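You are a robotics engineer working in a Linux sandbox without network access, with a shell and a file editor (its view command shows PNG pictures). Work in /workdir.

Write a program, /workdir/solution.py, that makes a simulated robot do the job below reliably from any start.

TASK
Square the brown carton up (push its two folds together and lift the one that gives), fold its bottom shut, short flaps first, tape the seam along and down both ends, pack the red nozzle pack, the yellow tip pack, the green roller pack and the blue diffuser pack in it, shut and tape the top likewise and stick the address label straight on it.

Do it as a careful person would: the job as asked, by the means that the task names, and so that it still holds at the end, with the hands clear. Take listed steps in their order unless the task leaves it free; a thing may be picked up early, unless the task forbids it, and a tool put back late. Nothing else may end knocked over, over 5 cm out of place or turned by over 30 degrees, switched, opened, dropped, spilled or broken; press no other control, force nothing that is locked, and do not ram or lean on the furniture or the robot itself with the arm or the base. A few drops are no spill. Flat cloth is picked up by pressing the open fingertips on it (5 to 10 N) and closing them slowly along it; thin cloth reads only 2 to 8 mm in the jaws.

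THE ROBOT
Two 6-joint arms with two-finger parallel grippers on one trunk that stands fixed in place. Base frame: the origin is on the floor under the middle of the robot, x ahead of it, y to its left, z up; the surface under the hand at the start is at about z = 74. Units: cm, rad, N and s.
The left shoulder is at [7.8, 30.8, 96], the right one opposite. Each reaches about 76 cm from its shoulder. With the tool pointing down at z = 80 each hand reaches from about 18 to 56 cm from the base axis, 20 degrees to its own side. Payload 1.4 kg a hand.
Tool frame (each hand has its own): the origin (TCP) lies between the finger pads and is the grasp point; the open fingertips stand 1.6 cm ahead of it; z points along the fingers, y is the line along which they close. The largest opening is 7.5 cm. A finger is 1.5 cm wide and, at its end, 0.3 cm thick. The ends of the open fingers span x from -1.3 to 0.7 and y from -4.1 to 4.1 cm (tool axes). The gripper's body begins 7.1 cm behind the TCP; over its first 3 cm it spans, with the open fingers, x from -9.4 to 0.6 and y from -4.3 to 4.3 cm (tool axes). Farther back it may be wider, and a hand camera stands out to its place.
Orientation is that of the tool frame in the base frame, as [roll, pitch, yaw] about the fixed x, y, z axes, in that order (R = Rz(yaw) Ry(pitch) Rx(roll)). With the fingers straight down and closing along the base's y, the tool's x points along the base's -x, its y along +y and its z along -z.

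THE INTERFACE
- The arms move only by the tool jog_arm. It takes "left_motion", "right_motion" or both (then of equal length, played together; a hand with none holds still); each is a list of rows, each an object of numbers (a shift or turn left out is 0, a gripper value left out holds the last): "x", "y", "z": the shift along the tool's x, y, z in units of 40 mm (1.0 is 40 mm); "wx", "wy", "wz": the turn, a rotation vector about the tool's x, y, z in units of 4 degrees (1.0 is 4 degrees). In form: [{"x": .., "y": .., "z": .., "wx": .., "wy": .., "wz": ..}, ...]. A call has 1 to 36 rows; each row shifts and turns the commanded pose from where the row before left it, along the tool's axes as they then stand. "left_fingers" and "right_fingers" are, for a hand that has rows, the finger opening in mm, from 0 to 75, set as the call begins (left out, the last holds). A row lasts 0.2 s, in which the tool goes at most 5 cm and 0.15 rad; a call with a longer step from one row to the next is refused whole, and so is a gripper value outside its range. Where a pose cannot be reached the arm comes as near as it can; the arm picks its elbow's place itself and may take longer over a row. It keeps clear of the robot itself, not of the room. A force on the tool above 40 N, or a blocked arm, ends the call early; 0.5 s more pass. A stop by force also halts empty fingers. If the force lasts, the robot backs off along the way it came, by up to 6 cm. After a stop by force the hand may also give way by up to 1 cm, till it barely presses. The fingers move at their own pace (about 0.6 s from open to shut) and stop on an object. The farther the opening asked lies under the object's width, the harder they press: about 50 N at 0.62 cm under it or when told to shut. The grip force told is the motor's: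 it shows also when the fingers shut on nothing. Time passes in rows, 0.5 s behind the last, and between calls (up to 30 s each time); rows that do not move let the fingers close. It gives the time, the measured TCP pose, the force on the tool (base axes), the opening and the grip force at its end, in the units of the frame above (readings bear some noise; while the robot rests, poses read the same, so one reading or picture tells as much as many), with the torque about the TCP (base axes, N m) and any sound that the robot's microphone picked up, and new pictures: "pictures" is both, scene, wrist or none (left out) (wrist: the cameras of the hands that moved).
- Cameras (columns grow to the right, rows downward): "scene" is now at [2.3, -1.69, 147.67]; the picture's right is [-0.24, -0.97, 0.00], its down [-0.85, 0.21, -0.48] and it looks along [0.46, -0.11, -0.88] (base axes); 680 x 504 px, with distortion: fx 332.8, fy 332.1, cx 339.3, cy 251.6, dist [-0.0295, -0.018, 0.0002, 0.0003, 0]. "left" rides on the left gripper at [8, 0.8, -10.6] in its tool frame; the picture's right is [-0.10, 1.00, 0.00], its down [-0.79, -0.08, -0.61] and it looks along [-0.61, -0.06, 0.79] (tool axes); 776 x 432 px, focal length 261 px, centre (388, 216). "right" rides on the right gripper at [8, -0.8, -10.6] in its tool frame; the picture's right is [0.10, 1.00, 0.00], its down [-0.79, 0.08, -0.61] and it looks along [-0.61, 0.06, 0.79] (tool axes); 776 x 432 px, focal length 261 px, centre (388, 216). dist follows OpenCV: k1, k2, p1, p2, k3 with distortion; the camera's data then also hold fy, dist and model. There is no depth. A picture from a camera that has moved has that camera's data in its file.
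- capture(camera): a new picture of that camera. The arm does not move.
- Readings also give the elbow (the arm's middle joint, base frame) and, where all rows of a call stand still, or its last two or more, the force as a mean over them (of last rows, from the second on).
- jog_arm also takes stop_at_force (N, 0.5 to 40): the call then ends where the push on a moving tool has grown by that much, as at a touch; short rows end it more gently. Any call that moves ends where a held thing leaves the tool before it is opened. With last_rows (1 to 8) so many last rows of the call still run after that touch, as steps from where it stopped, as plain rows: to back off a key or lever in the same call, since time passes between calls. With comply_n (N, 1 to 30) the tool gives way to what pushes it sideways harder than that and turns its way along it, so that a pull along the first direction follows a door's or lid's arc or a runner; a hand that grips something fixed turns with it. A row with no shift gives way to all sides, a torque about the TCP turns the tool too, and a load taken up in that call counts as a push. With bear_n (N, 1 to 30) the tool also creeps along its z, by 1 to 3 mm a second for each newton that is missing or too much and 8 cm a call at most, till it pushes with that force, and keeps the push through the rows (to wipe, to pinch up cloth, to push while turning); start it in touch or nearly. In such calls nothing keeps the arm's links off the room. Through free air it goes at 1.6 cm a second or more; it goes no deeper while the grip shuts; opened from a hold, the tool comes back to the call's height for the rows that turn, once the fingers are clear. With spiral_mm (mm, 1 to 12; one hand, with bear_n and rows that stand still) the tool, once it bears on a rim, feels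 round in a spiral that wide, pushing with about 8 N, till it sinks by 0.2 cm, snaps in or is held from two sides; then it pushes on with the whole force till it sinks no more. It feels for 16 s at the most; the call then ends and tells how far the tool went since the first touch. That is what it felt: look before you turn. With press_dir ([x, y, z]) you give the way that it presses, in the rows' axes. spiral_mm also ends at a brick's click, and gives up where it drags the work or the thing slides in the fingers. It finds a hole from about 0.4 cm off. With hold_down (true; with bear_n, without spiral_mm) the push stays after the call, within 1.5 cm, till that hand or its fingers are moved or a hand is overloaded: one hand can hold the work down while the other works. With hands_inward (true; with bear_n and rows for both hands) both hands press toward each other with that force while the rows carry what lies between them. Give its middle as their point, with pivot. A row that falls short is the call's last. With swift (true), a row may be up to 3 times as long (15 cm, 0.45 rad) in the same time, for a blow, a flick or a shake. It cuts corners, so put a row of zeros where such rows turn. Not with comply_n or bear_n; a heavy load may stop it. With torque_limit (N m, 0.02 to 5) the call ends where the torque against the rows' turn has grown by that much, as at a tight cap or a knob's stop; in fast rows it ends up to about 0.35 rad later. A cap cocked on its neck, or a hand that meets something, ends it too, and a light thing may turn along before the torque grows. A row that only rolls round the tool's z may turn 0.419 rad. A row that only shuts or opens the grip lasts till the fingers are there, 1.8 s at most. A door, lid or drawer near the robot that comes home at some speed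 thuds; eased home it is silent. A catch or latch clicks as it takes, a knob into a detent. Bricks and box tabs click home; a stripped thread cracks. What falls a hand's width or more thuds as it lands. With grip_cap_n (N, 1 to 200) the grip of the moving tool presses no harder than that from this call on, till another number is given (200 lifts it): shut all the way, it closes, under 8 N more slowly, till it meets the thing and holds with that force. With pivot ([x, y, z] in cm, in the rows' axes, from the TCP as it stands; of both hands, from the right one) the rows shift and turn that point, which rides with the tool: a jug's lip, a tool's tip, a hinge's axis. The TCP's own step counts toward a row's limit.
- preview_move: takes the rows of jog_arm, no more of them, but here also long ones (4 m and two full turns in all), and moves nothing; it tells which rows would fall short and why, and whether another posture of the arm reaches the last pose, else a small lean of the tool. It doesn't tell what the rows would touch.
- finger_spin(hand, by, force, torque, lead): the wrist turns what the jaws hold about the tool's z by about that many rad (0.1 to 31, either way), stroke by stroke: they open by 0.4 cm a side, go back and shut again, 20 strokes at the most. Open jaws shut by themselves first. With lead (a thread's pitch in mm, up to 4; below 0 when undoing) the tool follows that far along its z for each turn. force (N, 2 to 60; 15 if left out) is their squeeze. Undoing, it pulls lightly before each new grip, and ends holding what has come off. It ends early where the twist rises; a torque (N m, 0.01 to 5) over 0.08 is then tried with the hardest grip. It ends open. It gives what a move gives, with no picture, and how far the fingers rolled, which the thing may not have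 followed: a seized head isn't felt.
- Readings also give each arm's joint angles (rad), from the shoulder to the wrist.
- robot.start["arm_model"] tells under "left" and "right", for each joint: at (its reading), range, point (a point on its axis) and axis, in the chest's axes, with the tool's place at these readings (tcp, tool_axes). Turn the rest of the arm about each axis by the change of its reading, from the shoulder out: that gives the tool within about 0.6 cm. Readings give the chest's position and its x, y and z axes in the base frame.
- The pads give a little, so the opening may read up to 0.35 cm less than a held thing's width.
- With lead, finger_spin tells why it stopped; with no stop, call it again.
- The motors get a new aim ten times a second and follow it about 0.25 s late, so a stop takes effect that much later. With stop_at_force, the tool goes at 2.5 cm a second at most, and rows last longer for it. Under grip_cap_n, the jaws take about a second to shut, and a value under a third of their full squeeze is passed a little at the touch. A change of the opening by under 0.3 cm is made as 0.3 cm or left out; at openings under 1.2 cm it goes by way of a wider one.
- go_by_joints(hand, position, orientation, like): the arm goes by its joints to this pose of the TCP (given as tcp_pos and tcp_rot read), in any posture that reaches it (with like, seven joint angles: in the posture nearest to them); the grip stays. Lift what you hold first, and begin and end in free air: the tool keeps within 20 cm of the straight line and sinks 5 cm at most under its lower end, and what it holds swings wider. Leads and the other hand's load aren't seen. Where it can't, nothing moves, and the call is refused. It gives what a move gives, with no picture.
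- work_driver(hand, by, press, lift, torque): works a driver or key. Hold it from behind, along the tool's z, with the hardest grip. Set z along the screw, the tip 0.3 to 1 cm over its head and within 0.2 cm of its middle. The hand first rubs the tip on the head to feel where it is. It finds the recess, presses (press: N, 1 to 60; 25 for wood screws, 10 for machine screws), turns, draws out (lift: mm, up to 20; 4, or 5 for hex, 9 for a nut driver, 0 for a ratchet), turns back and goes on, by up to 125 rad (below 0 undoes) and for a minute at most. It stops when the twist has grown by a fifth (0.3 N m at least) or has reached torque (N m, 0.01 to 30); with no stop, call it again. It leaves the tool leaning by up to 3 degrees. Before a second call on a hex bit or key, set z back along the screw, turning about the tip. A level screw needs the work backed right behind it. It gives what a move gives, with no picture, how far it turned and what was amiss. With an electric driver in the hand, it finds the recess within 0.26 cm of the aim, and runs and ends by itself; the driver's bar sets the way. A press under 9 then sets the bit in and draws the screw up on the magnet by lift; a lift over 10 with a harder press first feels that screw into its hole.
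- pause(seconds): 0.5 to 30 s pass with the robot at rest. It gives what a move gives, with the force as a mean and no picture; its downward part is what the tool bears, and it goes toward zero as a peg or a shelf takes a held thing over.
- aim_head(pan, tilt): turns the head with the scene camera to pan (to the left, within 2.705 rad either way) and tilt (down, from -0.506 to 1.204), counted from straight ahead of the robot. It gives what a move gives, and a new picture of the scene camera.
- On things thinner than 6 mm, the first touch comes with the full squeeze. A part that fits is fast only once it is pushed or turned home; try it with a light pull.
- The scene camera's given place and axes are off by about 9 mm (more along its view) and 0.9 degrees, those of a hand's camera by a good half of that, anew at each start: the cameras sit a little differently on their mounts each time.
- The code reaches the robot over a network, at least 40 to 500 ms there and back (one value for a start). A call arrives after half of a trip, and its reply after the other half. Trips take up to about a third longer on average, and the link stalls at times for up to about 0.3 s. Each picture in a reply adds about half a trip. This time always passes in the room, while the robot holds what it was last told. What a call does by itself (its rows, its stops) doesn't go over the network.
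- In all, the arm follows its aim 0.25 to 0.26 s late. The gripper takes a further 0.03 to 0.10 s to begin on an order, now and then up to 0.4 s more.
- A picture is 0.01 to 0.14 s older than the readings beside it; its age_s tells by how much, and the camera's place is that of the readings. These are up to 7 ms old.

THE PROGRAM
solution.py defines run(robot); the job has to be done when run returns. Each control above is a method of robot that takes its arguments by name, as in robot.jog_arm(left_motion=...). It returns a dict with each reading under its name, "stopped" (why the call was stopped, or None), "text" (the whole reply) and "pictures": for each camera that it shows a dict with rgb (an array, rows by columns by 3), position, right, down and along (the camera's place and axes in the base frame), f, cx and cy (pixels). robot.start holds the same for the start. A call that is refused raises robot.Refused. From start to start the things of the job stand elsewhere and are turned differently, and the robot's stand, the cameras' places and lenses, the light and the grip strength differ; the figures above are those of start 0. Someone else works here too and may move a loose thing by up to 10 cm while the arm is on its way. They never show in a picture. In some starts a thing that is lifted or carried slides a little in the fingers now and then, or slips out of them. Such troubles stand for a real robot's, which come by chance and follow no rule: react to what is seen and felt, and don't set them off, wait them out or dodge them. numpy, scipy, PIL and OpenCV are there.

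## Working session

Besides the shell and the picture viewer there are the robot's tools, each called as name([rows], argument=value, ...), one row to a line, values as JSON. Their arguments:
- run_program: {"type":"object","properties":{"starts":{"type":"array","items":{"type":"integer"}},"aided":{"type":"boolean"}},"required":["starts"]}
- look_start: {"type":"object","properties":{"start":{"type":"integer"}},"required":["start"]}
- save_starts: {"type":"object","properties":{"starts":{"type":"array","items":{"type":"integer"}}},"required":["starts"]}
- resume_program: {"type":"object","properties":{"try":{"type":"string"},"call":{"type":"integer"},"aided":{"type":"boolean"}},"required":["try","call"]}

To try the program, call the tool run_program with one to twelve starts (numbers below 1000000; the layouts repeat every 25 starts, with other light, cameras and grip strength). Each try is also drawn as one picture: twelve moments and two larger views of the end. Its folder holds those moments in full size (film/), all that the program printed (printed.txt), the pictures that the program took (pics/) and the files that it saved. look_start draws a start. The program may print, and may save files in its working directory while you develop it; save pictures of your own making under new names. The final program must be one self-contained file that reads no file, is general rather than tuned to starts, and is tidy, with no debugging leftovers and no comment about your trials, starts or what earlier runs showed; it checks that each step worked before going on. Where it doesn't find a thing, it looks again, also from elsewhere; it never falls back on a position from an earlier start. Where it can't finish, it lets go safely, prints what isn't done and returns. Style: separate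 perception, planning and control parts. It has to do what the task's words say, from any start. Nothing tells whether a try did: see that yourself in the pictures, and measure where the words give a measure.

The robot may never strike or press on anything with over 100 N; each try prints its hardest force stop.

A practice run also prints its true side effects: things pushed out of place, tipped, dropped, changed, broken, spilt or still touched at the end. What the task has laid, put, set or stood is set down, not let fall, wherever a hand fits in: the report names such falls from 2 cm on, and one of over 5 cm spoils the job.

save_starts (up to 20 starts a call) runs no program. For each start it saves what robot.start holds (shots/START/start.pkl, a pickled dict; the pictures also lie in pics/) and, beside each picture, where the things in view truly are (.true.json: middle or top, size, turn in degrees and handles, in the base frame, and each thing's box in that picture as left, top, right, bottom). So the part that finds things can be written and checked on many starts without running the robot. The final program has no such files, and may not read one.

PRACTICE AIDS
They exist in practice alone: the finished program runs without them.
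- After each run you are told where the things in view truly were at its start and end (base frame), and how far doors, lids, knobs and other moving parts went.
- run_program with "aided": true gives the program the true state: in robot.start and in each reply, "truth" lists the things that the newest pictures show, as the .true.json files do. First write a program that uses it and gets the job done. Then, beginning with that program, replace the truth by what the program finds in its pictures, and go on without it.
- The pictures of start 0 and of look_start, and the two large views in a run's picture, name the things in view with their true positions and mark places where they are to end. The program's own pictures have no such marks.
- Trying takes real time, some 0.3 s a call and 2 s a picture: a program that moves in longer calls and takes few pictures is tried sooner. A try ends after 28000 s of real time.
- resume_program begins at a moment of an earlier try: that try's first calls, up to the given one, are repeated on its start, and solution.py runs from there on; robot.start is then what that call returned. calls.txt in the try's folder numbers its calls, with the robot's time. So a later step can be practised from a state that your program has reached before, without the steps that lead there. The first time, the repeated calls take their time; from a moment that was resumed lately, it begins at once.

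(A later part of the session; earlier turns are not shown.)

```bash
cd /workdir; sed -n 230,460p src/c_poses.py; cat src/d_control.py
```

```text
        if not within(table, corners(solid), 2.5) or reach_margin(side, pick_pose(place, pick)) < 0.02:
            return -1.0
        room = min(gap_between(solid, needed), gap_between(solid, blocks) - 2.8)
        if room < 0 or not plan_pick(name, place, [*blocks, *standing], 0.04):
            return -1.0
        return min(0.08 + room / 25, usable[pick], pick_fitness(side, place, pick, blocks))

    usable = {pick: pick_fitness(side, pack, pick, blocks) for pick in picks_of(name, 0.0)}
    picks = sorted((pick for pick in usable if usable[pick] > 0), key=lambda pick: 0.002 * abs(pick.pitch - 25) - usable[pick])[:3]
    options = [(pick, on_table(x, y, azimuth - pick.azimuth)) for pick in picks for azimuth in (-90, -45, 0, 45)
               for x in np.arange(26.0, 66.0, 2.5) for y in np.arange(-10.0, 45.0, 2.5)]
    return best_of(options, rate, lambda option: 0.0012 * norm(option[1].p - vec(42, 38, TABLE)))


def packing_way(box, slot):
    """The left hand's poses from above the open box down to a slot."""
    def at(across, along, height, lean, pitch):
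        return Pose(spot(box, across, along, height), box.R @ rot_y(-lean) @ pointing(pitch, -90))
    low = BOX_FLOOR + GRIP_HEIGHT
    return [at(0, -5.6, 22.0, 6, 38), at(0, -6.1, 11.5, 3, 36), at(slot.across, slot.along - 0.2, low + 3.5, slot.lean, slot.pitch),
            at(slot.across, slot.along, low, slot.lean, slot.pitch)]


def plan_station(blocks, table):
    """Where the box stands while it is folded and packed."""
    def rate(box):
        poses = {"left": [pose for slot in SLOTS.values() for pose in packing_way(box, slot)], "right": []}
        for side, top in itertools.product(SIDES, (BOTTOM_UP, UPRIGHT)):
            poses[side] += [short_flap_pose(side, box, top, angle) for angle in (-30, OVERFOLD)]
            for step in ((0, 0, 2.5), (45, 8, 0), (90, 10, 0)):
                for hand, pose in long_flap_poses(side, box, top, *step).items():
                    poses[hand].append(pose)
        return min(0.06 + edge_distance(table, corners(box_block(box, 0))) / 25, 0.04 + gap_between(block_on(box, (26, 24, 1)), blocks) / 25,
                   *(0.04 + fitness(side, poses[side], hand_balls(side, 0.0), blocks) for side in SIDES))

    places = [on_table(x, y, 0) for x in range(34, 52) for y in range(-9, 6)]
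    return best_of(places, rate, lambda box: 0.004 * norm(box.p - vec(42.5, -3.5, TABLE)))


def room_needed(station):
    """The room that the box and the hands take at the station, with what the box hides behind it."""
    return [block_on(station, (80.0, 60.0, 10.0), x=22.0, y=-12.0)]


# --- The tape gun ---

GUN_GRASP = Pose(vec(-5.8, -1.75, -0.8), pointing(-12, 180))
GUN_MIDDLE, GUN_WEIGHT = vec(2.2, -1.0, 0.0), 5.0
GUN_BALLS = np.array([(3.75 + 3 * cos(a), 0.85 + 3 * sin(a), 0, 3.0) for a in range(0, 360, 60)] + [(11.5, -2.8, 0, 2.8)]
                     + [(14.15, -5.05, z, 1.3) for z in (-1.7, 1.7)] + [(x, -1.75, 0, 1.6) for x in (-14, -11, -8)], float)
GUN_IN_HAND = np.column_stack([(GUN_BALLS[:, :3] - GUN_GRASP.p) @ GUN_GRASP.R, GUN_BALLS[:, 3]])
WALL = HALF_LENGTH + ROLLER_RADIUS


def gun_grasp_pose(gun, height=0.0):
    return Pose(spot(gun, *(GUN_GRASP.p + UP * (GUN_HEIGHT + height))), gun.R @ GUN_GRASP.R)


def gun_fitness(gun, blocks):
    """Above zero where the gun lies so that it can be taken up for taping."""
    return fitness("right", [gun_grasp_pose(gun, height) for height in (0.0, 8.0)], hand_balls("right", 6.0), blocks)


# How the end of the handle is held to tow the gun over the table; as the jaws shut, they turn the gun by skew.
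Tow = namedtuple("Tow", "pitch lean skew")
TOW_POINT = vec(-12.8, -1.75, 0.0)


def towing_pose(gun, tow, height=0.0):
    return placing(spot(gun, *TOW_POINT) + UP * (1.8 + height), gun.R @ pointing(tow.pitch, 0, tow.lean))


def turned_about(frame, point, angle):
    """A frame turned about one of its points."""
    return Pose(spot(Pose(spot(frame, *point), frame.R @ rot_z(angle)), *-point), frame.R @ rot_z(angle))


def gun_sweep(start, goal):
    """The gun's frames on a way along which its roll runs straight."""
    ends = [Pose(spot(frame, *GUN_ROLL), frame.R) for frame in (start, goal)]
    return [Pose(spot(frame, *-GUN_ROLL), frame.R) for frame in sweep(*ends)]


def plan_tow(gun, places, suits, cost, blocks, table):
    """The frames and the hold by which the gun is towed to the cheapest of the places that suits; None if none does."""
    def reached(frame, tow):
        return fitness("right", [towing_pose(frame, tow, height) for height in (0.0, HOVER)], hand_balls("right", 5.5), blocks)

    tows = [Tow(*values) for values in itertools.product((10, 20, 30, 40, 48), (0, -6, -12), (0, -10, -20, -28))]
    starts = {tow: turned_about(gun, TOW_POINT, tow.skew) for tow in tows}
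    margins = {tow: reached(starts[tow], tow) for tow in tows}
    room = min(2.0, *(gap_between(part, blocks) for part in gun_blocks(gun)))

    def tow_to(place):
        return best_of([tow for tow in tows if margins[tow] > 0], lambda tow: min(margins[tow], reached(place, tow)),
                       lambda tow: 0.004 * abs(tow.lean) + 0.003 * abs(tow.skew) + 0.0005 * abs(tow.pitch - 25))

    def rate(place):
        margin = suits(place)
        tow = tow_to(place) if margin > 0 else None
        if tow is None:
            return -1.0
        parts = [part for frame in gun_sweep(starts[tow], place)[1:] for part in gun_blocks(frame)]
        return min(margin, margins[tow] + 0.05, reached(place, tow) + 0.05, edge_distance(table, corners(parts[-2])) / 20,
                   0.1 + (min(gap_between(part, blocks) for part in parts) - room) / 10)

    place = best_of(places, rate, cost)
    return place and (gun_sweep(starts[tow_to(place)], place), tow_to(place))


def plan_tow_ready(gun, blocks, table):
    """A short tow to where the gun can be taken up."""
    places = [shifted(turned_about(gun, GUN_ROLL, turn), vec(x, y, 0)) for x in range(-24, 13, 3) for y in range(-18, 19, 3)
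              for turn in range(-21, 90, 7)]
    return plan_tow(gun, places, lambda place: gun_fitness(place, blocks) - 0.07,
                    lambda place: 0.004 * norm(spot(place, *GUN_ROLL) - spot(gun, *GUN_ROLL)) + 0.0012 * angle_between(place.R, gun.R), blocks, table)


def plan_tow_home(gun, home, blocks, table):
    """A tow back to where the gun was found, as closely as the arm can."""
    places = [shifted(turned_about(home, vec(0, 0, 0), turn), vec(x, y, 0)) for x in (0, -1, -2) for y in (0, 1, 2) for turn in range(0, -21, -4)]
    return plan_tow(gun, places, lambda place: 0.1, lambda place: 0.02 * norm(place.p - home.p) + 0.003 * angle_between(place.R, home.R), blocks, table)


def taping_pose(box, at, lean, roller=GUN_ROLLER, force=None):
    """The right hand when the roller is at a point of the box's frame and the gun's handle leans ahead of it by an angle."""
    way = box.R @ LEFT
    down = -UP * cos(lean) - way * sin(lean)
    R = np.column_stack([down, np.cross(np.cross(UP, way), down), np.cross(UP, way)])
    point = spot(box, *at)
    pose = Pose(point + R @ (GUN_GRASP.p - roller), R @ GUN_GRASP.R)
    if force is None:
        return pose
    return bearing("right", pose, (point + R @ (GUN_MIDDLE - roller), UP * GUN_WEIGHT), (point, box.R @ vec(0, *force)))


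def taping_course(box, top):
    """Some poses of the right hand along the tape's course: before the left hand lets go of the flaps, and after it."""
    first = ((-18.0, -4.0, -10), (-WALL, -5.5, -10), (-WALL, 1.2, -10), (-4.0, 1.2, 0))
    second = ((8.0, 1.2, 52), (WALL, 0.0, 52), (WALL, -6.5, 52), (WALL, -6.5, 22), (WALL + 4.0, -5.5, 22))
    return [[taping_pose(box, (0, along, top + height), lean, force=(0, 0)) for along, height, lean in part] for part in (first, second)]


def plan_hold_down(box, top, blocks):
    """A pose of the shut left hand on the taped box that keeps farthest from the gun at the second end."""
    gun_hand = np.vstack([hand_balls("right", 2.6), GUN_IN_HAND])
    gun_arm = np.vstack([arm_balls("right", pose, gun_hand) for pose in taping_course(box, top)[1]])

    def rate(pose):
        margin = fitness("left", [pose, shifted(pose, UP * 3)], hand_balls("left", 0.0), blocks)
        return margin if margin < 0.03 else min(margin, 0.03 + ball_clearance(arm_balls("left", pose, hand_balls("left", 0.0)), gun_arm) / 100)

    return best_of([placing(spot(box, 3.8, along, top), pointing(pitch, azimuth)) for along in (-3, -1, 1)
                    for pitch in (30, 40, 50) for azimuth in range(-115, -30, 15)], rate)


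def plan_taping_place(station, top, blocks, table):
    """Where and how the box stands while it is taped."""
    gun_hand = np.vstack([hand_balls("right", 2.6), GUN_IN_HAND])

    def rate(box):
        course = sum(taping_course(box, top), [])
        margin = min(reach_margin("right", *course), reach_margin("left", straddle_pose(box, top + 6.5), straddle_pose(box, top, 20)),
                     0.1 + edge_distance(table, corners(box_block(box, 0))) / 30)
        for pose in course if margin > 0 else ():
            margin = min(margin, (clearance(arm_balls("right", pose, gun_hand), blocks) - 1.0) / 15)
        return min(margin, min(gap_between(box_block(frame, 1), blocks) for frame in sweep(station, box)) / 15) if margin > 0 else margin

    places = [on_table(x, y, yaw) for x in np.arange(35, 53, 1.5) for y in np.arange(-18, 8, 1.5) for yaw in (45, 50, 55, 60)]
    return best_of(places, rate, lambda box: 0.003 * norm(box.p - station.p + 3 * LEFT) + 0.002 * abs(yaw_of(box.R) - 55))


# --- The label ---

# How the label is held: the hand's azimuth as seen from the label, how steeply it dips, and the camera's side.
Pinch = namedtuple("Pinch", "swing dip camera")
LABEL_OVERLAP = 1.8


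def label_pose(label, pinch, along, height=0.0):
    """The left hand with its fingertips that far onto the label."""
    tip = spot(label, along - LABEL_LENGTH / 2, 0, FEEDER_HEIGHT + height)
    return placing(tip, leaning(yaw_of(label.R) + pinch.swing, 90 - pinch.dip, pinch.camera))


def laying_pose(box, pinch, back, height, turn=0.0):
    """The left hand holding the label by its end over the box's top."""
    tip = spot(box, 0, LABEL_LENGTH / 2 - LABEL_OVERLAP + back, UPRIGHT + height)
    return placing(tip, leaning(yaw_of(box.R) - 90 + pinch.swing + turn, 90 - max(pinch.dip, 22), pinch.camera))


def plan_label(label, box, blocks, table):
    """A place for the box, best where it stands, and a pinch with which the label can be taken and laid on it; or None."""
    def rate(option):
        place, pinch = option
        solid = box_block(place, UPRIGHT)
        taking = [label_pose(label, pinch, along, height) for along, height in ((LABEL_OVERLAP, 0), (-2.5, 0), (-6, 5))]
        laying = [laying_pose(place, pinch, back, height) for back, height in ((0, 1.2), (0, 7), (7, 3))]
        margin = min(reach_margin("left", *taking, *laying), 0.1 + edge_distance(table, corners(solid)) / 30)
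        if margin < 0:
            return margin
        return min(margin, fitness("left", taking, hand_balls("left", 3.0), [solid], blocks),
                   fitness("left", laying, hand_balls("left", 0.0), blocks, [solid]) + 0.05, gap_between(solid, blocks) / 15)

    pinches = [Pinch(*values) for values in itertools.product((0, -10, 10, -20, 20, -30, 30), (14, 20, 26), (1, -1))]
    places = [box] + [shifted(box, vec(x, y, 0)) for x in (-6, -3, 0, 3) for y in (-16, -12, -8, -4, 4, 8, 12, 16)]
    return best_of(list(itertools.product(places, pinches)), rate,
                   lambda option: 0.001 * (abs(option[1].swing) + 2 * abs(option[1].dip - 18)) + 0.002 * norm(option[0].p - box.p)
                   + 0.08 * (option[0] is not box))


def plan_dab(box, blocks):
    """The pose of the shut right hand that presses on a point of the label, as a function of that point and the force."""
    def pose(axes, across, along, height, force=0.0):
        point = spot(box, across, along, UPRIGHT + height)
        return bearing("right", placing(point, box.R @ pointing(*axes)), (point, -UP * force))

    def rate(axes):
        return 0.2 + fitness("right", [pose(axes, x, y, 0.0) for x in (-2.2, 2.2) for y in (-4.0, 4.0)], hand_balls("right", 0.0), blocks)

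    axes = max(itertools.product((20, 30, 40, 50), (20, 0, -20, -40)), key=lambda axes: min(rate(axes), 0.3) - 0.001 * (axes[0] - axes[1]))
    return functools.partial(pose, axes)


# =====================================================================================================================
# Control: moving the soft arms and the head, and the steps of the job.
# =====================================================================================================================

class Trouble(Exception):
    """A step did not work."""


def expect(condition, trouble):
    """Passes on what holds, and raises Trouble for what does not."""
    if not condition:
        raise Trouble(trouble)
    return condition


def together(steps):
    """A list of goals for some hands, as a list for each hand."""
    return {side: [step[side] for step in steps] for side in steps[0]}


class Arms:
    """Keeps the commanded pose of both hands and turns tool poses into the robot's rows."""

    def __init__(self, robot):
        self.robot = robot
        self.reply = robot.start
        self.aim = {side: self.pose(side) for side in SIDES}
        self.load = {side: np.zeros((0, 4)) for side in SIDES}
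        self.heard = ""

    def pose(self, side):
        turn = Rotation.from_euler("xyz", self.reply[side + "_tcp_rot"]).as_matrix()
        return Pose(np.array(self.reply[side + "_tcp_pos"], float), turn)

    def point(self, side, offset=TIP):
        return spot(self.pose(side), *offset)

    def opening(self, side):
        return float(self.reply[side + "_finger_gap"])

    def hand(self, side):
        return np.vstack([hand_balls(side, round(self.opening(side), 1)), self.load[side]])

    def lagging(self, side, goal):
        """The command for a goal close by, given how far the hand lags behind its command here."""
        now, aim = self.pose(side), self.aim[side]
        return Pose(goal.p + aim.p - now.p, aim.R @ now.R.T @ goal.R)

    def send(self, paths, fingers, options):
        """One call of the robot. Returns whether the hands were sent all the way."""
        call = dict(options)
        ways = {side: [self.aim[side]] + path for side, path in paths.items()}
        for side, way in ways.items():
            steps = [np.r_[a.R.T @ (b.p - a.p), np.degrees(turn_of(a.R.T @ b.R))] / 4.0 for a, b in zip(way, way[1:])]
            call[side + "_motion"] = [dict(zip(("x", "y", "z", "wx", "wy", "wz"), map(float, step))) for step in steps]
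        call.update({side + "_fingers": float(np.clip(10 * value, 0, 75)) for side, value in fingers.items()})
        try:
            self.reply = self.robot.jog_arm(**call)
        except self.robot.Refused as refusal:
            raise Trouble(f"a move was refused: {refusal}") from refusal
        self.heard += str(self.reply.get("heard") or "")
        short = re.search(r"out of reach.*?row (\d+).*?short by ([\d.]+) cm and ([\d.]+) rad", self.reply["text"])
        for side, way in ways.items():
            if self.reply["stopped"]:
                self.aim[side] = self.pose(side)
            elif short:
                a, b = way[int(short[1]) - 1], way[int(short[1])]
                missing = (float(short[2]) + 20 * float(short[3])) / (norm(b.p - a.p) + 20 * norm(turn_of(a.R.T @ b.R)) + 1e-6)
                self.aim[side] = between(b, a, min(missing, 1.0))
            else:
                self.aim[side] = way[-1]
        expect(not self.reply["stopped"], f"a move was stopped: {self.reply['stopped']}")
        return not short

    def move(self, goals, step=1.0, turn=3.5, fingers=None, wait=0, **options):
        """Moves hands in step along straight lines through their goals, at most step cm and turn degrees a row."""
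        goals = {side: goal if isinstance(goal, list) else [goal] for side, goal in goals.items()}
        at = {side: self.aim[side] for side in goals}
        paths = {side: [] for side in goals}
        for k in range(max(map(len, goals.values()))):
            to = {side: within_reach(side, goal[min(k, len(goal) - 1)]) for side, goal in goals.items()}
            count = 1 + int(max(max(norm(to[s].p - at[s].p) / step, angle_between(at[s].R, to[s].R) / turn) for s in to))
            for side in to:
                paths[side] += [between(at[side], to[side], (i + 1) / count) for i in range(count)]
            at = to
        paths = {side: path + path[-1:] * wait for side, path in paths.items()}
        return all(self.send({side: path[first:first + 36] for side, path in paths.items()}, fingers or {}, options)
                   for first in range(0, max(map(len, paths.values())), 36))

    def grip(self, side, opening, force=200.0):
        self.move({side: self.aim[side]}, fingers={side: opening}, wait=3, grip_cap_n=force)

    def let_go(self, side, opening):
        self.load[side] = np.zeros((0, 4))
        self.grip(side, opening)

    def settle(self, goals, fingers=None, tolerance=0.3):
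        """Takes out what the hands lag behind their goals, and sets the fingers meanwhile."""
        for _ in range(3):
            again = {}
            for side, goal in goals.items():
                now, aim = self.pose(side), self.aim[side]
                if norm(goal.p - now.p) > tolerance or side in (fingers or {}):
                    again[side] = Pose(aim.p + np.clip(goal.p - now.p, -1.5, 1.5), between(now, goal, 0.7).R @ now.R.T @ aim.R)
            if again:
                self.move(again, fingers=fingers, wait=1 if fingers else 0)
            fingers = None

    def travel(self, goals, blocks, keep=2.5, shut=True):
        """Brings hands to their goals by ways that keep clear of the blocks and of each other; empty hands shut."""
        goals = {side: goal for side, goal in goals.items() if not alike(goal, self.aim[side], 0.05, 0.2)}
        hands = {side: self.hand(side) for side in SIDES}
        ways = {}
        for order in itertools.permutations(goals):
            at, ways = dict(self.aim), {}
            for side in order:
                beside = arm_balls(other(side), at[other(side)], hands[other(side)])
                ways[side], at[side] = plan_travel(side, at[side], goals[side], hands[side], blocks, beside, keep), goals[side]
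            if all(ways.values()):
                break
        expect(all(ways.values()), "there is no free way for a hand")
        both = len(ways) == 2 and in_step(ways, hands)
        for part in [both] if both else [{side: way} for side, way in ways.items()]:
            fingers = {side: 0.0 for side in part if shut and not len(self.load[side]) and self.opening(side) > 0.2}
            expect(self.move(part, step=4.8, turn=8.2, fingers=fingers), "a hand fell short on its way")

    def pause(self, seconds):
        self.reply = self.robot.pause(seconds=seconds)


class Eyes:
    """Takes pictures and finds the things in them."""

    HEAD_POSES = ((0.0, 1.0), (-0.45, 0.95), (0.35, 1.0))

    def __init__(self, robot, arms):
        self.robot, self.arms = robot, arms
        self.mount, self.head = np.zeros(6), None

    def picture(self, head):
        if head == self.head:
            return self.robot.capture(camera="scene")["pictures"]["scene"]
        self.head = head
        return self.robot.aim_head(pan=head[0], tilt=head[1])["pictures"]["scene"]

    def calibrate(self):
        heads = ((-0.75, 1.1), (0.0, 1.2), (0.75, 1.1), (0.0, 0.65), self.HEAD_POSES[0])
        self.mount = calibrate_head([self.picture(head) for head in heads][::-1])

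    def scene(self, head=HEAD_POSES[0]):
        hiding = [arm_balls(side, self.arms.pose(side), hand_balls(side, round(self.arms.opening(side), 1))) for side in SIDES]
        return View(self.picture(head), self.mount, np.vstack(hiding))

    def hand(self, side):
        return View(self.robot.capture(camera=side)["pictures"][side])

    def find(self, finders):
        """The fits of those things that are found, each by its finder; for what is missed the head looks again, turned."""
        found = {}
        for head in self.HEAD_POSES:
            view = self.scene(head)
            fits = {name: finder(view) for name, finder in finders.items() if name not in found}
            found.update({name: fit.values for name, fit in fits.items() if trusted(fit)})
            if len(found) == len(finders):
                break
        return found
```

```bash
cd /workdir; sed -n 1,330p src/e_job.py
```

```text
class Roller:
    """Leads the roller of the gun in the right hand round the box; places are in the box's frame."""

    def __init__(self, arms, box):
        self.arms, self.box = arms, box
        self.roller, self.drift = GUN_ROLLER.copy(), np.zeros(3)

    def gun(self):
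        p, R = self.arms.pose("right")
        R = R @ GUN_GRASP.R.T
        return Pose(p + R @ (self.roller - GUN_ROLLER - GUN_GRASP.p), R)

    def place(self):
        return self.box.R.T @ (spot(self.gun(), *GUN_ROLLER) - self.box.p)

    def correct(self, offset):
        """Takes note that the roller truly lies that far from where it was thought to be."""
        self.roller = self.roller + self.gun().R.T @ self.box.R @ offset

    def go(self, along, height, lean, force=(0.0, 0.0), learn=(0.6, 0.0, 0.0)):
        goal = vec(0.0, along, height)
        self.arms.move({"right": taping_pose(self.box, goal + self.drift, lean, self.roller, force)}, step=0.7, turn=4.0)
        self.drift = np.clip(self.drift + vec(*learn) * (goal - self.place()), -3.0, 3.0)


class Job:
    """The steps of the job. Each starts from what is seen, checks its outcome and may be tried again."""

    def __init__(self, robot):
        self.arms = Arms(robot)
        self.eyes = Eyes(robot, self.arms)
        self.bench = Bench()
        self.station = self.gun_home = self.gun_rest = self.held = None

    # --- Looking, and getting over trouble ---

    def park(self, *sides):
        self.arms.travel({side: PARKED[side] for side in sides or SIDES}, self.bench.blocks())

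    def look_round(self):
        self.park()
        self.eyes.calibrate()
        bench, view = self.bench, self.eyes.scene()
        bench.table = find_table(view)
        bench.leaflet = [solid for solid in [find_leaflet(view, bench.table)] if solid]
        self.see_things(PACKS)
        found = self.eyes.find({"carton": lambda view: find_flat_carton(view, bench.table)})
        bench.carton = on_table(*expect(found, "the flat carton is not found")["carton"])
        self.gun_home = bench.gun

    def see_things(self, packs):
        """Finds the gun, the label and some packs; the hands are parked."""
        bench = self.bench
        found = self.eyes.find({"tape gun": lambda view: find_gun(view, bench.table), "label": lambda view: find_label(view, bench.table)})
        for name in ("tape gun", "label"):
            expect(name in found or bench.carton, f"the {name} is not found")
        bench.gun = on_table(*found["tape gun"]) if "tape gun" in found else bench.gun
        bench.label = on_table(*found["label"]) if "label" in found else bench.label
        taken = gun_blocks(bench.gun) + ([bench.solid()] if bench.carton and bench.form is not FLAT else [])
        found = self.eyes.find({name: functools.partial(find_pack, name=name, table=bench.table, taken=taken) for name in packs}) if packs else {}
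        bench.packs.update({name: on_table(*values) for name, values in found.items()})
        for name in packs:
            expect(name in bench.packs, f"the {name} pack is not found")
        return found

    def see_carton(self, form=None, near=None):
        """Finds the carton in a form. Returns the further values of that form."""
        bench = self.bench
        bench.form, bench.carton = form or bench.form, near or bench.carton
        found = self.eyes.find({"carton": lambda view: find_carton(view, bench.table, bench.form, bench.carton)})
        values = expect(found, "the carton is not seen as it should be")["carton"]
        bench.carton = on_table(*values[:3])
        return values[3:]

    def approach(self, goals, fingers=None):
        """Brings the hands up to the carton, and makes sure that it has stayed where it was."""
        before = self.bench.carton
        self.arms.travel(goals, self.bench.blocks(), keep=2.0)
        self.arms.settle(goals, fingers)
        self.see_carton()
        expect(alike(before, self.bench.carton, 1.5, 6.0), "the carton has moved")
        self.bench.carton = before

    def free_hands(self):
        """Takes the pressure off, sets down what is held and parks the hands."""
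        arms = self.arms
        arms.move({side: arms.pose(side) for side in SIDES})
        if self.gun_rest and arms.opening("right") > 1.5:
            self.park("left")
            self.put_gun()
        if self.held and arms.opening(self.held[0]) > 2.5:
            self.put_pack(self.held[-1])
        self.gun_rest = self.held = None
        arms.load = {side: np.zeros((0, 4)) for side in SIDES}
        self.park()

    def attempt(self, step, *arguments, tries=4):
        """Runs a step; after trouble the hands come away and everything is looked at afresh for another try."""
        for left in range(tries, 0, -1):
            try:
                return step(*arguments)
            except Trouble:
                if left == 1:
                    raise
            self.free_hands()
            self.see_things(list(self.bench.packs))
            self.see_carton()

    # --- Loose things on the table ---

    def drag(self, frames, presses, force):
        """Drags a flat thing along its frames; the fingertips are over it."""
        arms = self.arms

        def hands(frame, heights, push=None, before=None):
            poses = {}
            for side, press in presses.items():
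                way = spot(frame, *press.point) - spot(before or frame, *press.point)
                poses[side] = press_pose(side, frame, press, heights[side], push and push * (0.35 * way / (norm(way) + 0.3) - UP))
            return poses

        arms.move(hands(frames[0], dict.fromkeys(presses, 0.0), force))
        felt = {side: arms.point(side, finger_edge(-press.camera))[2] - TABLE - press.point[2] for side, press in presses.items()}
        arms.move(together([hands(frame, felt, force, before) for before, frame in zip(frames[:1] + frames, frames)]), step=1.3)
        arms.move({side: [arms.pose(side), shifted(arms.pose(side), UP * 4.0)] for side in presses}, step=1.5)

    def see_pack_below(self, side, name):
        pack = self.bench.packs[name]
        fit = find_pack_below(self.eyes.hand(side), name, pack)
        seen = on_table(*fit.values)
        expect(fit.misfit < 0.3 and alike(seen, pack, 2.5, 20.0), f"the {name} pack has moved")
        return seen

    def take_pack(self, side, name, pick):
        arms, bench = self.arms, self.bench
        pack, (length, width, _) = bench.packs[name], PACKS[name]
        over = pick_pose(pack, pick, HOVER)
        arms.travel({other(side): PARKED[other(side)], side: over}, bench.blocks())
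        arms.settle({side: over}, {side: FULL_OPENING})
        seen = self.see_pack_below(side, name)
        arms.move({side: [arms.lagging(side, pick_pose(seen, pick, height)) for height in (HOVER - 0.5, 0.0)]}, step=1.2)
        expect(arms.pose(side).p[2] < TABLE + GRIP_HEIGHT + 1.0, f"a finger has landed on the {name} pack")
        arms.grip(side, 0.0, 20.0)
        if abs(arms.opening(side) - width) > 0.6:
            arms.let_go(side, FULL_OPENING)
            arms.move({side: over}, step=1.5)
            raise Trouble(f"the {name} pack is not in the jaws")
        body = [spot(pack, end * (length - width) / 2, 0, width / 2) for end in (-1, 1)]
        arms.load[side] = np.array([np.r_[over.R.T @ (point - pick_pose(pack, pick).p), width / 2] for point in body])
        self.held = side, name, pick, pack
        arms.move({side: shifted(arms.aim[side], UP * HOVER)}, step=1.5)

    def put_pack(self, place):
        arms, bench = self.arms, self.bench
        side, name, pick, _ = self.held
        over = pick_pose(place, pick, HOVER)
        arms.travel({side: over}, bench.blocks(name), keep=1.5)
        arms.move({side: [arms.lagging(side, pick_pose(place, pick, height)) for height in (1.0, -0.5)]})
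        bench.packs[name], self.held = place, None
        arms.let_go(side, min(PACKS[name][1] + 2.0, FULL_OPENING))
        arms.move({side: shifted(arms.aim[side], UP * (HOVER + 0.5))}, step=1.8)

    def clear_away(self, needed):
        """Moves the packs out of the room that is needed, to where the left hand can take them later."""
        bench = self.bench
        standing = [box_block(self.station, BOTTOM_UP)]

        def in_the_way(name):
            pack = bench.packs[name]
            return (gap_between(block_on(pack, PACKS[name]), needed) < -1.0
                    or not plan_pick(name, pack, bench.blocks(name, "carton", *waiting(name)) + standing))

        def waiting(name):
            return list(PACKS)[:list(PACKS).index(name)]

        for _ in range(12):
            names = sorted(filter(in_the_way, bench.packs), key=lambda name: norm(bench.packs[name].p - SHOULDER["left"]))
            if not names:
                return
            moves = ((side, name, plan_set_aside(side, name, bench.packs[name], bench.blocks(name), room, bench.table, standing if room else []))
                     for side, room in (("left", needed), ("right", needed), ("right", [])) for name in names)
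            move = next((move for move in moves if move[2]), None)
            if move:
                side, name, (pick, place) = move
                self.take_pack(side, name, pick)
                self.put_pack(place)
                continue
            pulls = ((name, plan_pull(name, bench.packs[name], bench.blocks(name), bench.table)) for name in names[::-1])
            name, (frames, presses) = expect(next((pull for pull in pulls if pull[1]), None), "a pack can be neither taken nor pulled")
            self.pull_pack(name, frames, presses)
        raise Trouble("the packs do not get out of the way")

    def pull_pack(self, name, frames, presses):
        (side, press), = presses.items()
        over = press_pose(side, frames[0], press, 3.0)
        self.arms.travel({other(side): PARKED[other(side)], side: over}, self.bench.blocks(), keep=2.0)
        self.arms.settle({side: over})
        offset = self.see_pack_below(side, name).p - frames[0].p
        self.drag([shifted(frame, offset) for frame in frames], presses, 4.0)
        self.bench.packs[name] = frames[-1]
        self.park()
        self.see_things([name])

    # --- Squaring the carton up ---

    def square_up(self):
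        bench = self.bench
        self.station = expect(plan_station(bench.fixtures(), bench.table), "there is no room to work in")
        for _ in range(6):
            if bench.form is not FLAT:
                break
            things = bench.blocks("carton", *PACKS)
            place = expect(plan_squaring_place(bench.carton, self.station, things, bench.table), "there is no room to square the carton")
            self.clear_away(room_needed(self.station) + [flat_block(frame) for frame in sweep(bench.carton, place)]
                            + [block_on(place, (14.0, 16.0, 10.0), y=FOLD_BRACED + 7.0)])
            if place is bench.carton:
                self.open_out()
            else:
                frames, presses = expect(plan_drag(bench.carton, place, bench.blocks("carton"), bench.table), "the carton cannot be dragged")
                self.approach({side: press_pose(side, frames[0], press, 3.5) for side, press in presses.items()})
                self.drag(frames, presses, 7.0)
                self.see_carton(near=frames[-1])
        expect(bench.form is not FLAT, "the carton stays flat")
        if self.see_tube() < 80.0:
            self.bend_again()
            expect(self.see_tube() > 77.0, "the carton does not stay square")

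    def see_tube(self):
        """Finds the carton anywhere between flat and square. Returns the angle of its short walls."""
        lean, = self.see_carton()
        self.bench.form = tube_form(lean) if lean > 15.0 else FLAT
        return lean

    def open_out(self):
        """Pushes the two folds of the flat carton together and lifts the one that gives."""
        arms, carton = self.arms, self.bench.carton
        along = carton.R @ LEFT

        def hands(gap, left_height, right_height):
            return {"left": bracing_pose(carton, spot(carton, -0.5, FOLD_BRACED + gap[0], left_height)),
                    "right": fork_pose(carton, spot(carton, -0.5, FOLD_GIVING - gap[1], right_height))}

        def tips():
            return arms.point("left", BRACING_TIP), arms.point("right", FORK_TIP)

        self.approach(hands((2.3, 3.0), 2.5, 2.5), {"right": FORK_OPENING})
        arms.move(hands((2.3, 3.0), -1.3, -1.3), step=0.5)
        left_floor, right_floor = (tip[2] - TABLE for tip in tips())
        arms.move(together([hands((2.3, 3.0), left_floor + 0.4, right_floor + 0.3), hands((-0.2, -0.7), left_floor + 0.2, right_floor + 0.1)]), step=0.7)
        braced, giving = (vec(*tip[:2], TABLE + floor) for tip, floor in zip(tips(), (left_floor, right_floor)))
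        for steps in (((4, 0.0), (7, 1.5), (10, 3.0)), ((13, 4.0), (15, 5.5), (15, 7.0)), ((19, 7.0),)):
            arms.move(together([{"left": bracing_pose(carton, braced, 0, -along * 0.7 * force - UP * 7.0),
                                 "right": fork_pose(carton, giving + UP * lift, along * force - UP * (force * lift / 37 if lift else 2.0))}
                                for force, lift in steps]), step=0.6, turn=2.0)
            closer = (braced - giving - tips()[0] + tips()[1]) @ along
            if closer > 1.6:
                break
        self.bench.form = tube_form(40.0)
        expect(closer > 1.6 and tips()[1][2] > giving[2] + 2.5, "the fold does not give")
        self.bend_over(carton, braced, giving, 40)

    def bend_again(self):
        arms, carton, (lean,) = self.arms, self.bench.carton, self.bench.form.more
        braced, giving = spot(carton, -0.5, FOLD_BRACED + 0.3, 0.3), spot(carton, -0.5, FOLD_GIVING - 0.3, 0.0)
        self.approach({"left": bracing_pose(carton, braced + carton.R @ vec(0, 2.5, 1.5), lean),
                       "right": fork_pose(carton, giving + carton.R @ (fold_arc(lean) - LEFT * 3.5))}, {"right": FORK_OPENING})
        arms.move({"left": bracing_pose(carton, braced, lean), "right": fork_pose(carton, giving + carton.R @ fold_arc(lean))})
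        self.bend_over(carton, braced, giving, int(lean))

    def bend_over(self, carton, braced, giving, start):
        """Leads the fold that gives well past square and holds it there, so that the card springs back to square."""
        def hands(angle, radius=SHORT_WALL, effort=1.0):
            point = giving + carton.R @ fold_arc(angle, radius)
            push = unit(braced - point) * np.interp(angle, (40, 60, 100, 120), (7, 3.5, 2, 0.5)) - UP * np.interp(angle, (100, 120), (0, 2))
            brace = (carton.R @ -LEFT * np.interp(angle, (40, 60), (5, 2)) - UP * 6.0) * (angle < 118)
            return {"left": bracing_pose(carton, braced + UP * 0.4 * (angle >= 118), angle, brace), "right": fork_pose(carton, point, push * effort)}

        self.arms.move(together([hands(angle) for angle in [*range(start, 114, 10), 117, 122, 128, OVERBEND]]), step=1.2, turn=3.0)
        self.bench.form = tube_form(88.0)
        self.arms.pause(20.0)
        back = [hands(angle, radius, 0.0)["right"] for angle, radius in ((120, 15), (105, 15), (95, 15.3), (85, 15.5), (75, 16), (65, 18.5))]
        self.arms.move({"right": back}, step=1.4)

    # --- Moving the box between the fingertips ---

    def squeeze_along(self, frames, holds):
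        def hands(frame, gap, force=0.0):
            return {side: squeeze_pose(side, frame, holds[side], gap, force) for side in SIDES}

        self.approach(hands(frames[0], STAND_OFF))
        self.arms.move(together([hands(frames[0], 0.0)] + [hands(frame, -0.4, SQUEEZE) for frame in frames]), step=1.1, turn=3.3)
        self.arms.move(together([hands(frames[-1], 0.0), hands(frames[-1], STAND_OFF)]), step=1.2)

    def shift_box(self, goal, distance=2.0, angle=6.0):
        bench = self.bench
        for _ in range(4):
            if alike(bench.carton, goal, distance, angle):
                return
            beyond = Pose(goal.p, between(bench.carton, goal, 1.06).R)
            height = min(2 * bench.solid().half[2] / 2 + 1.0, 12.0)
            frames, holds = expect(plan_shift(bench.carton, beyond, height, bench.solid(), bench.blocks("carton")), "the box cannot be shifted")
            self.squeeze_along(frames, holds)
            self.see_carton(near=on_table(*frames[-1].p[:2], yaw_of(frames[-1].R)))
        expect(alike(bench.carton, goal, 2 * distance, 2 * angle), "the box does not come to its place")

    def roll_box(self, grip, ahead, form, behind=0.0):
        """Rolls the box forward to the station, held at grip (x, z); its middle ends that far behind the fingertips."""
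        bench = self.bench
        if bench.form is form:
            return

        def plan():
            start = Pose(spot(bench.carton, grip[0], 0, grip[1]), bench.carton.R)
            return plan_roll(start, self.station, ahead, bench.solid(), bench.blocks("carton"))

        way = plan() if alike(bench.carton, self.station, 14.0, 25.0) else None
        if not way:
            self.shift_box(self.station)
            way = expect(plan(), "the box cannot be rolled")
        before = bench.form
        self.squeeze_along(*way)
        try:
            self.see_carton(form, shifted(self.station, -AHEAD * behind))
        except Trouble:
            bench.form = before
            raise

    # --- The flaps ---
```

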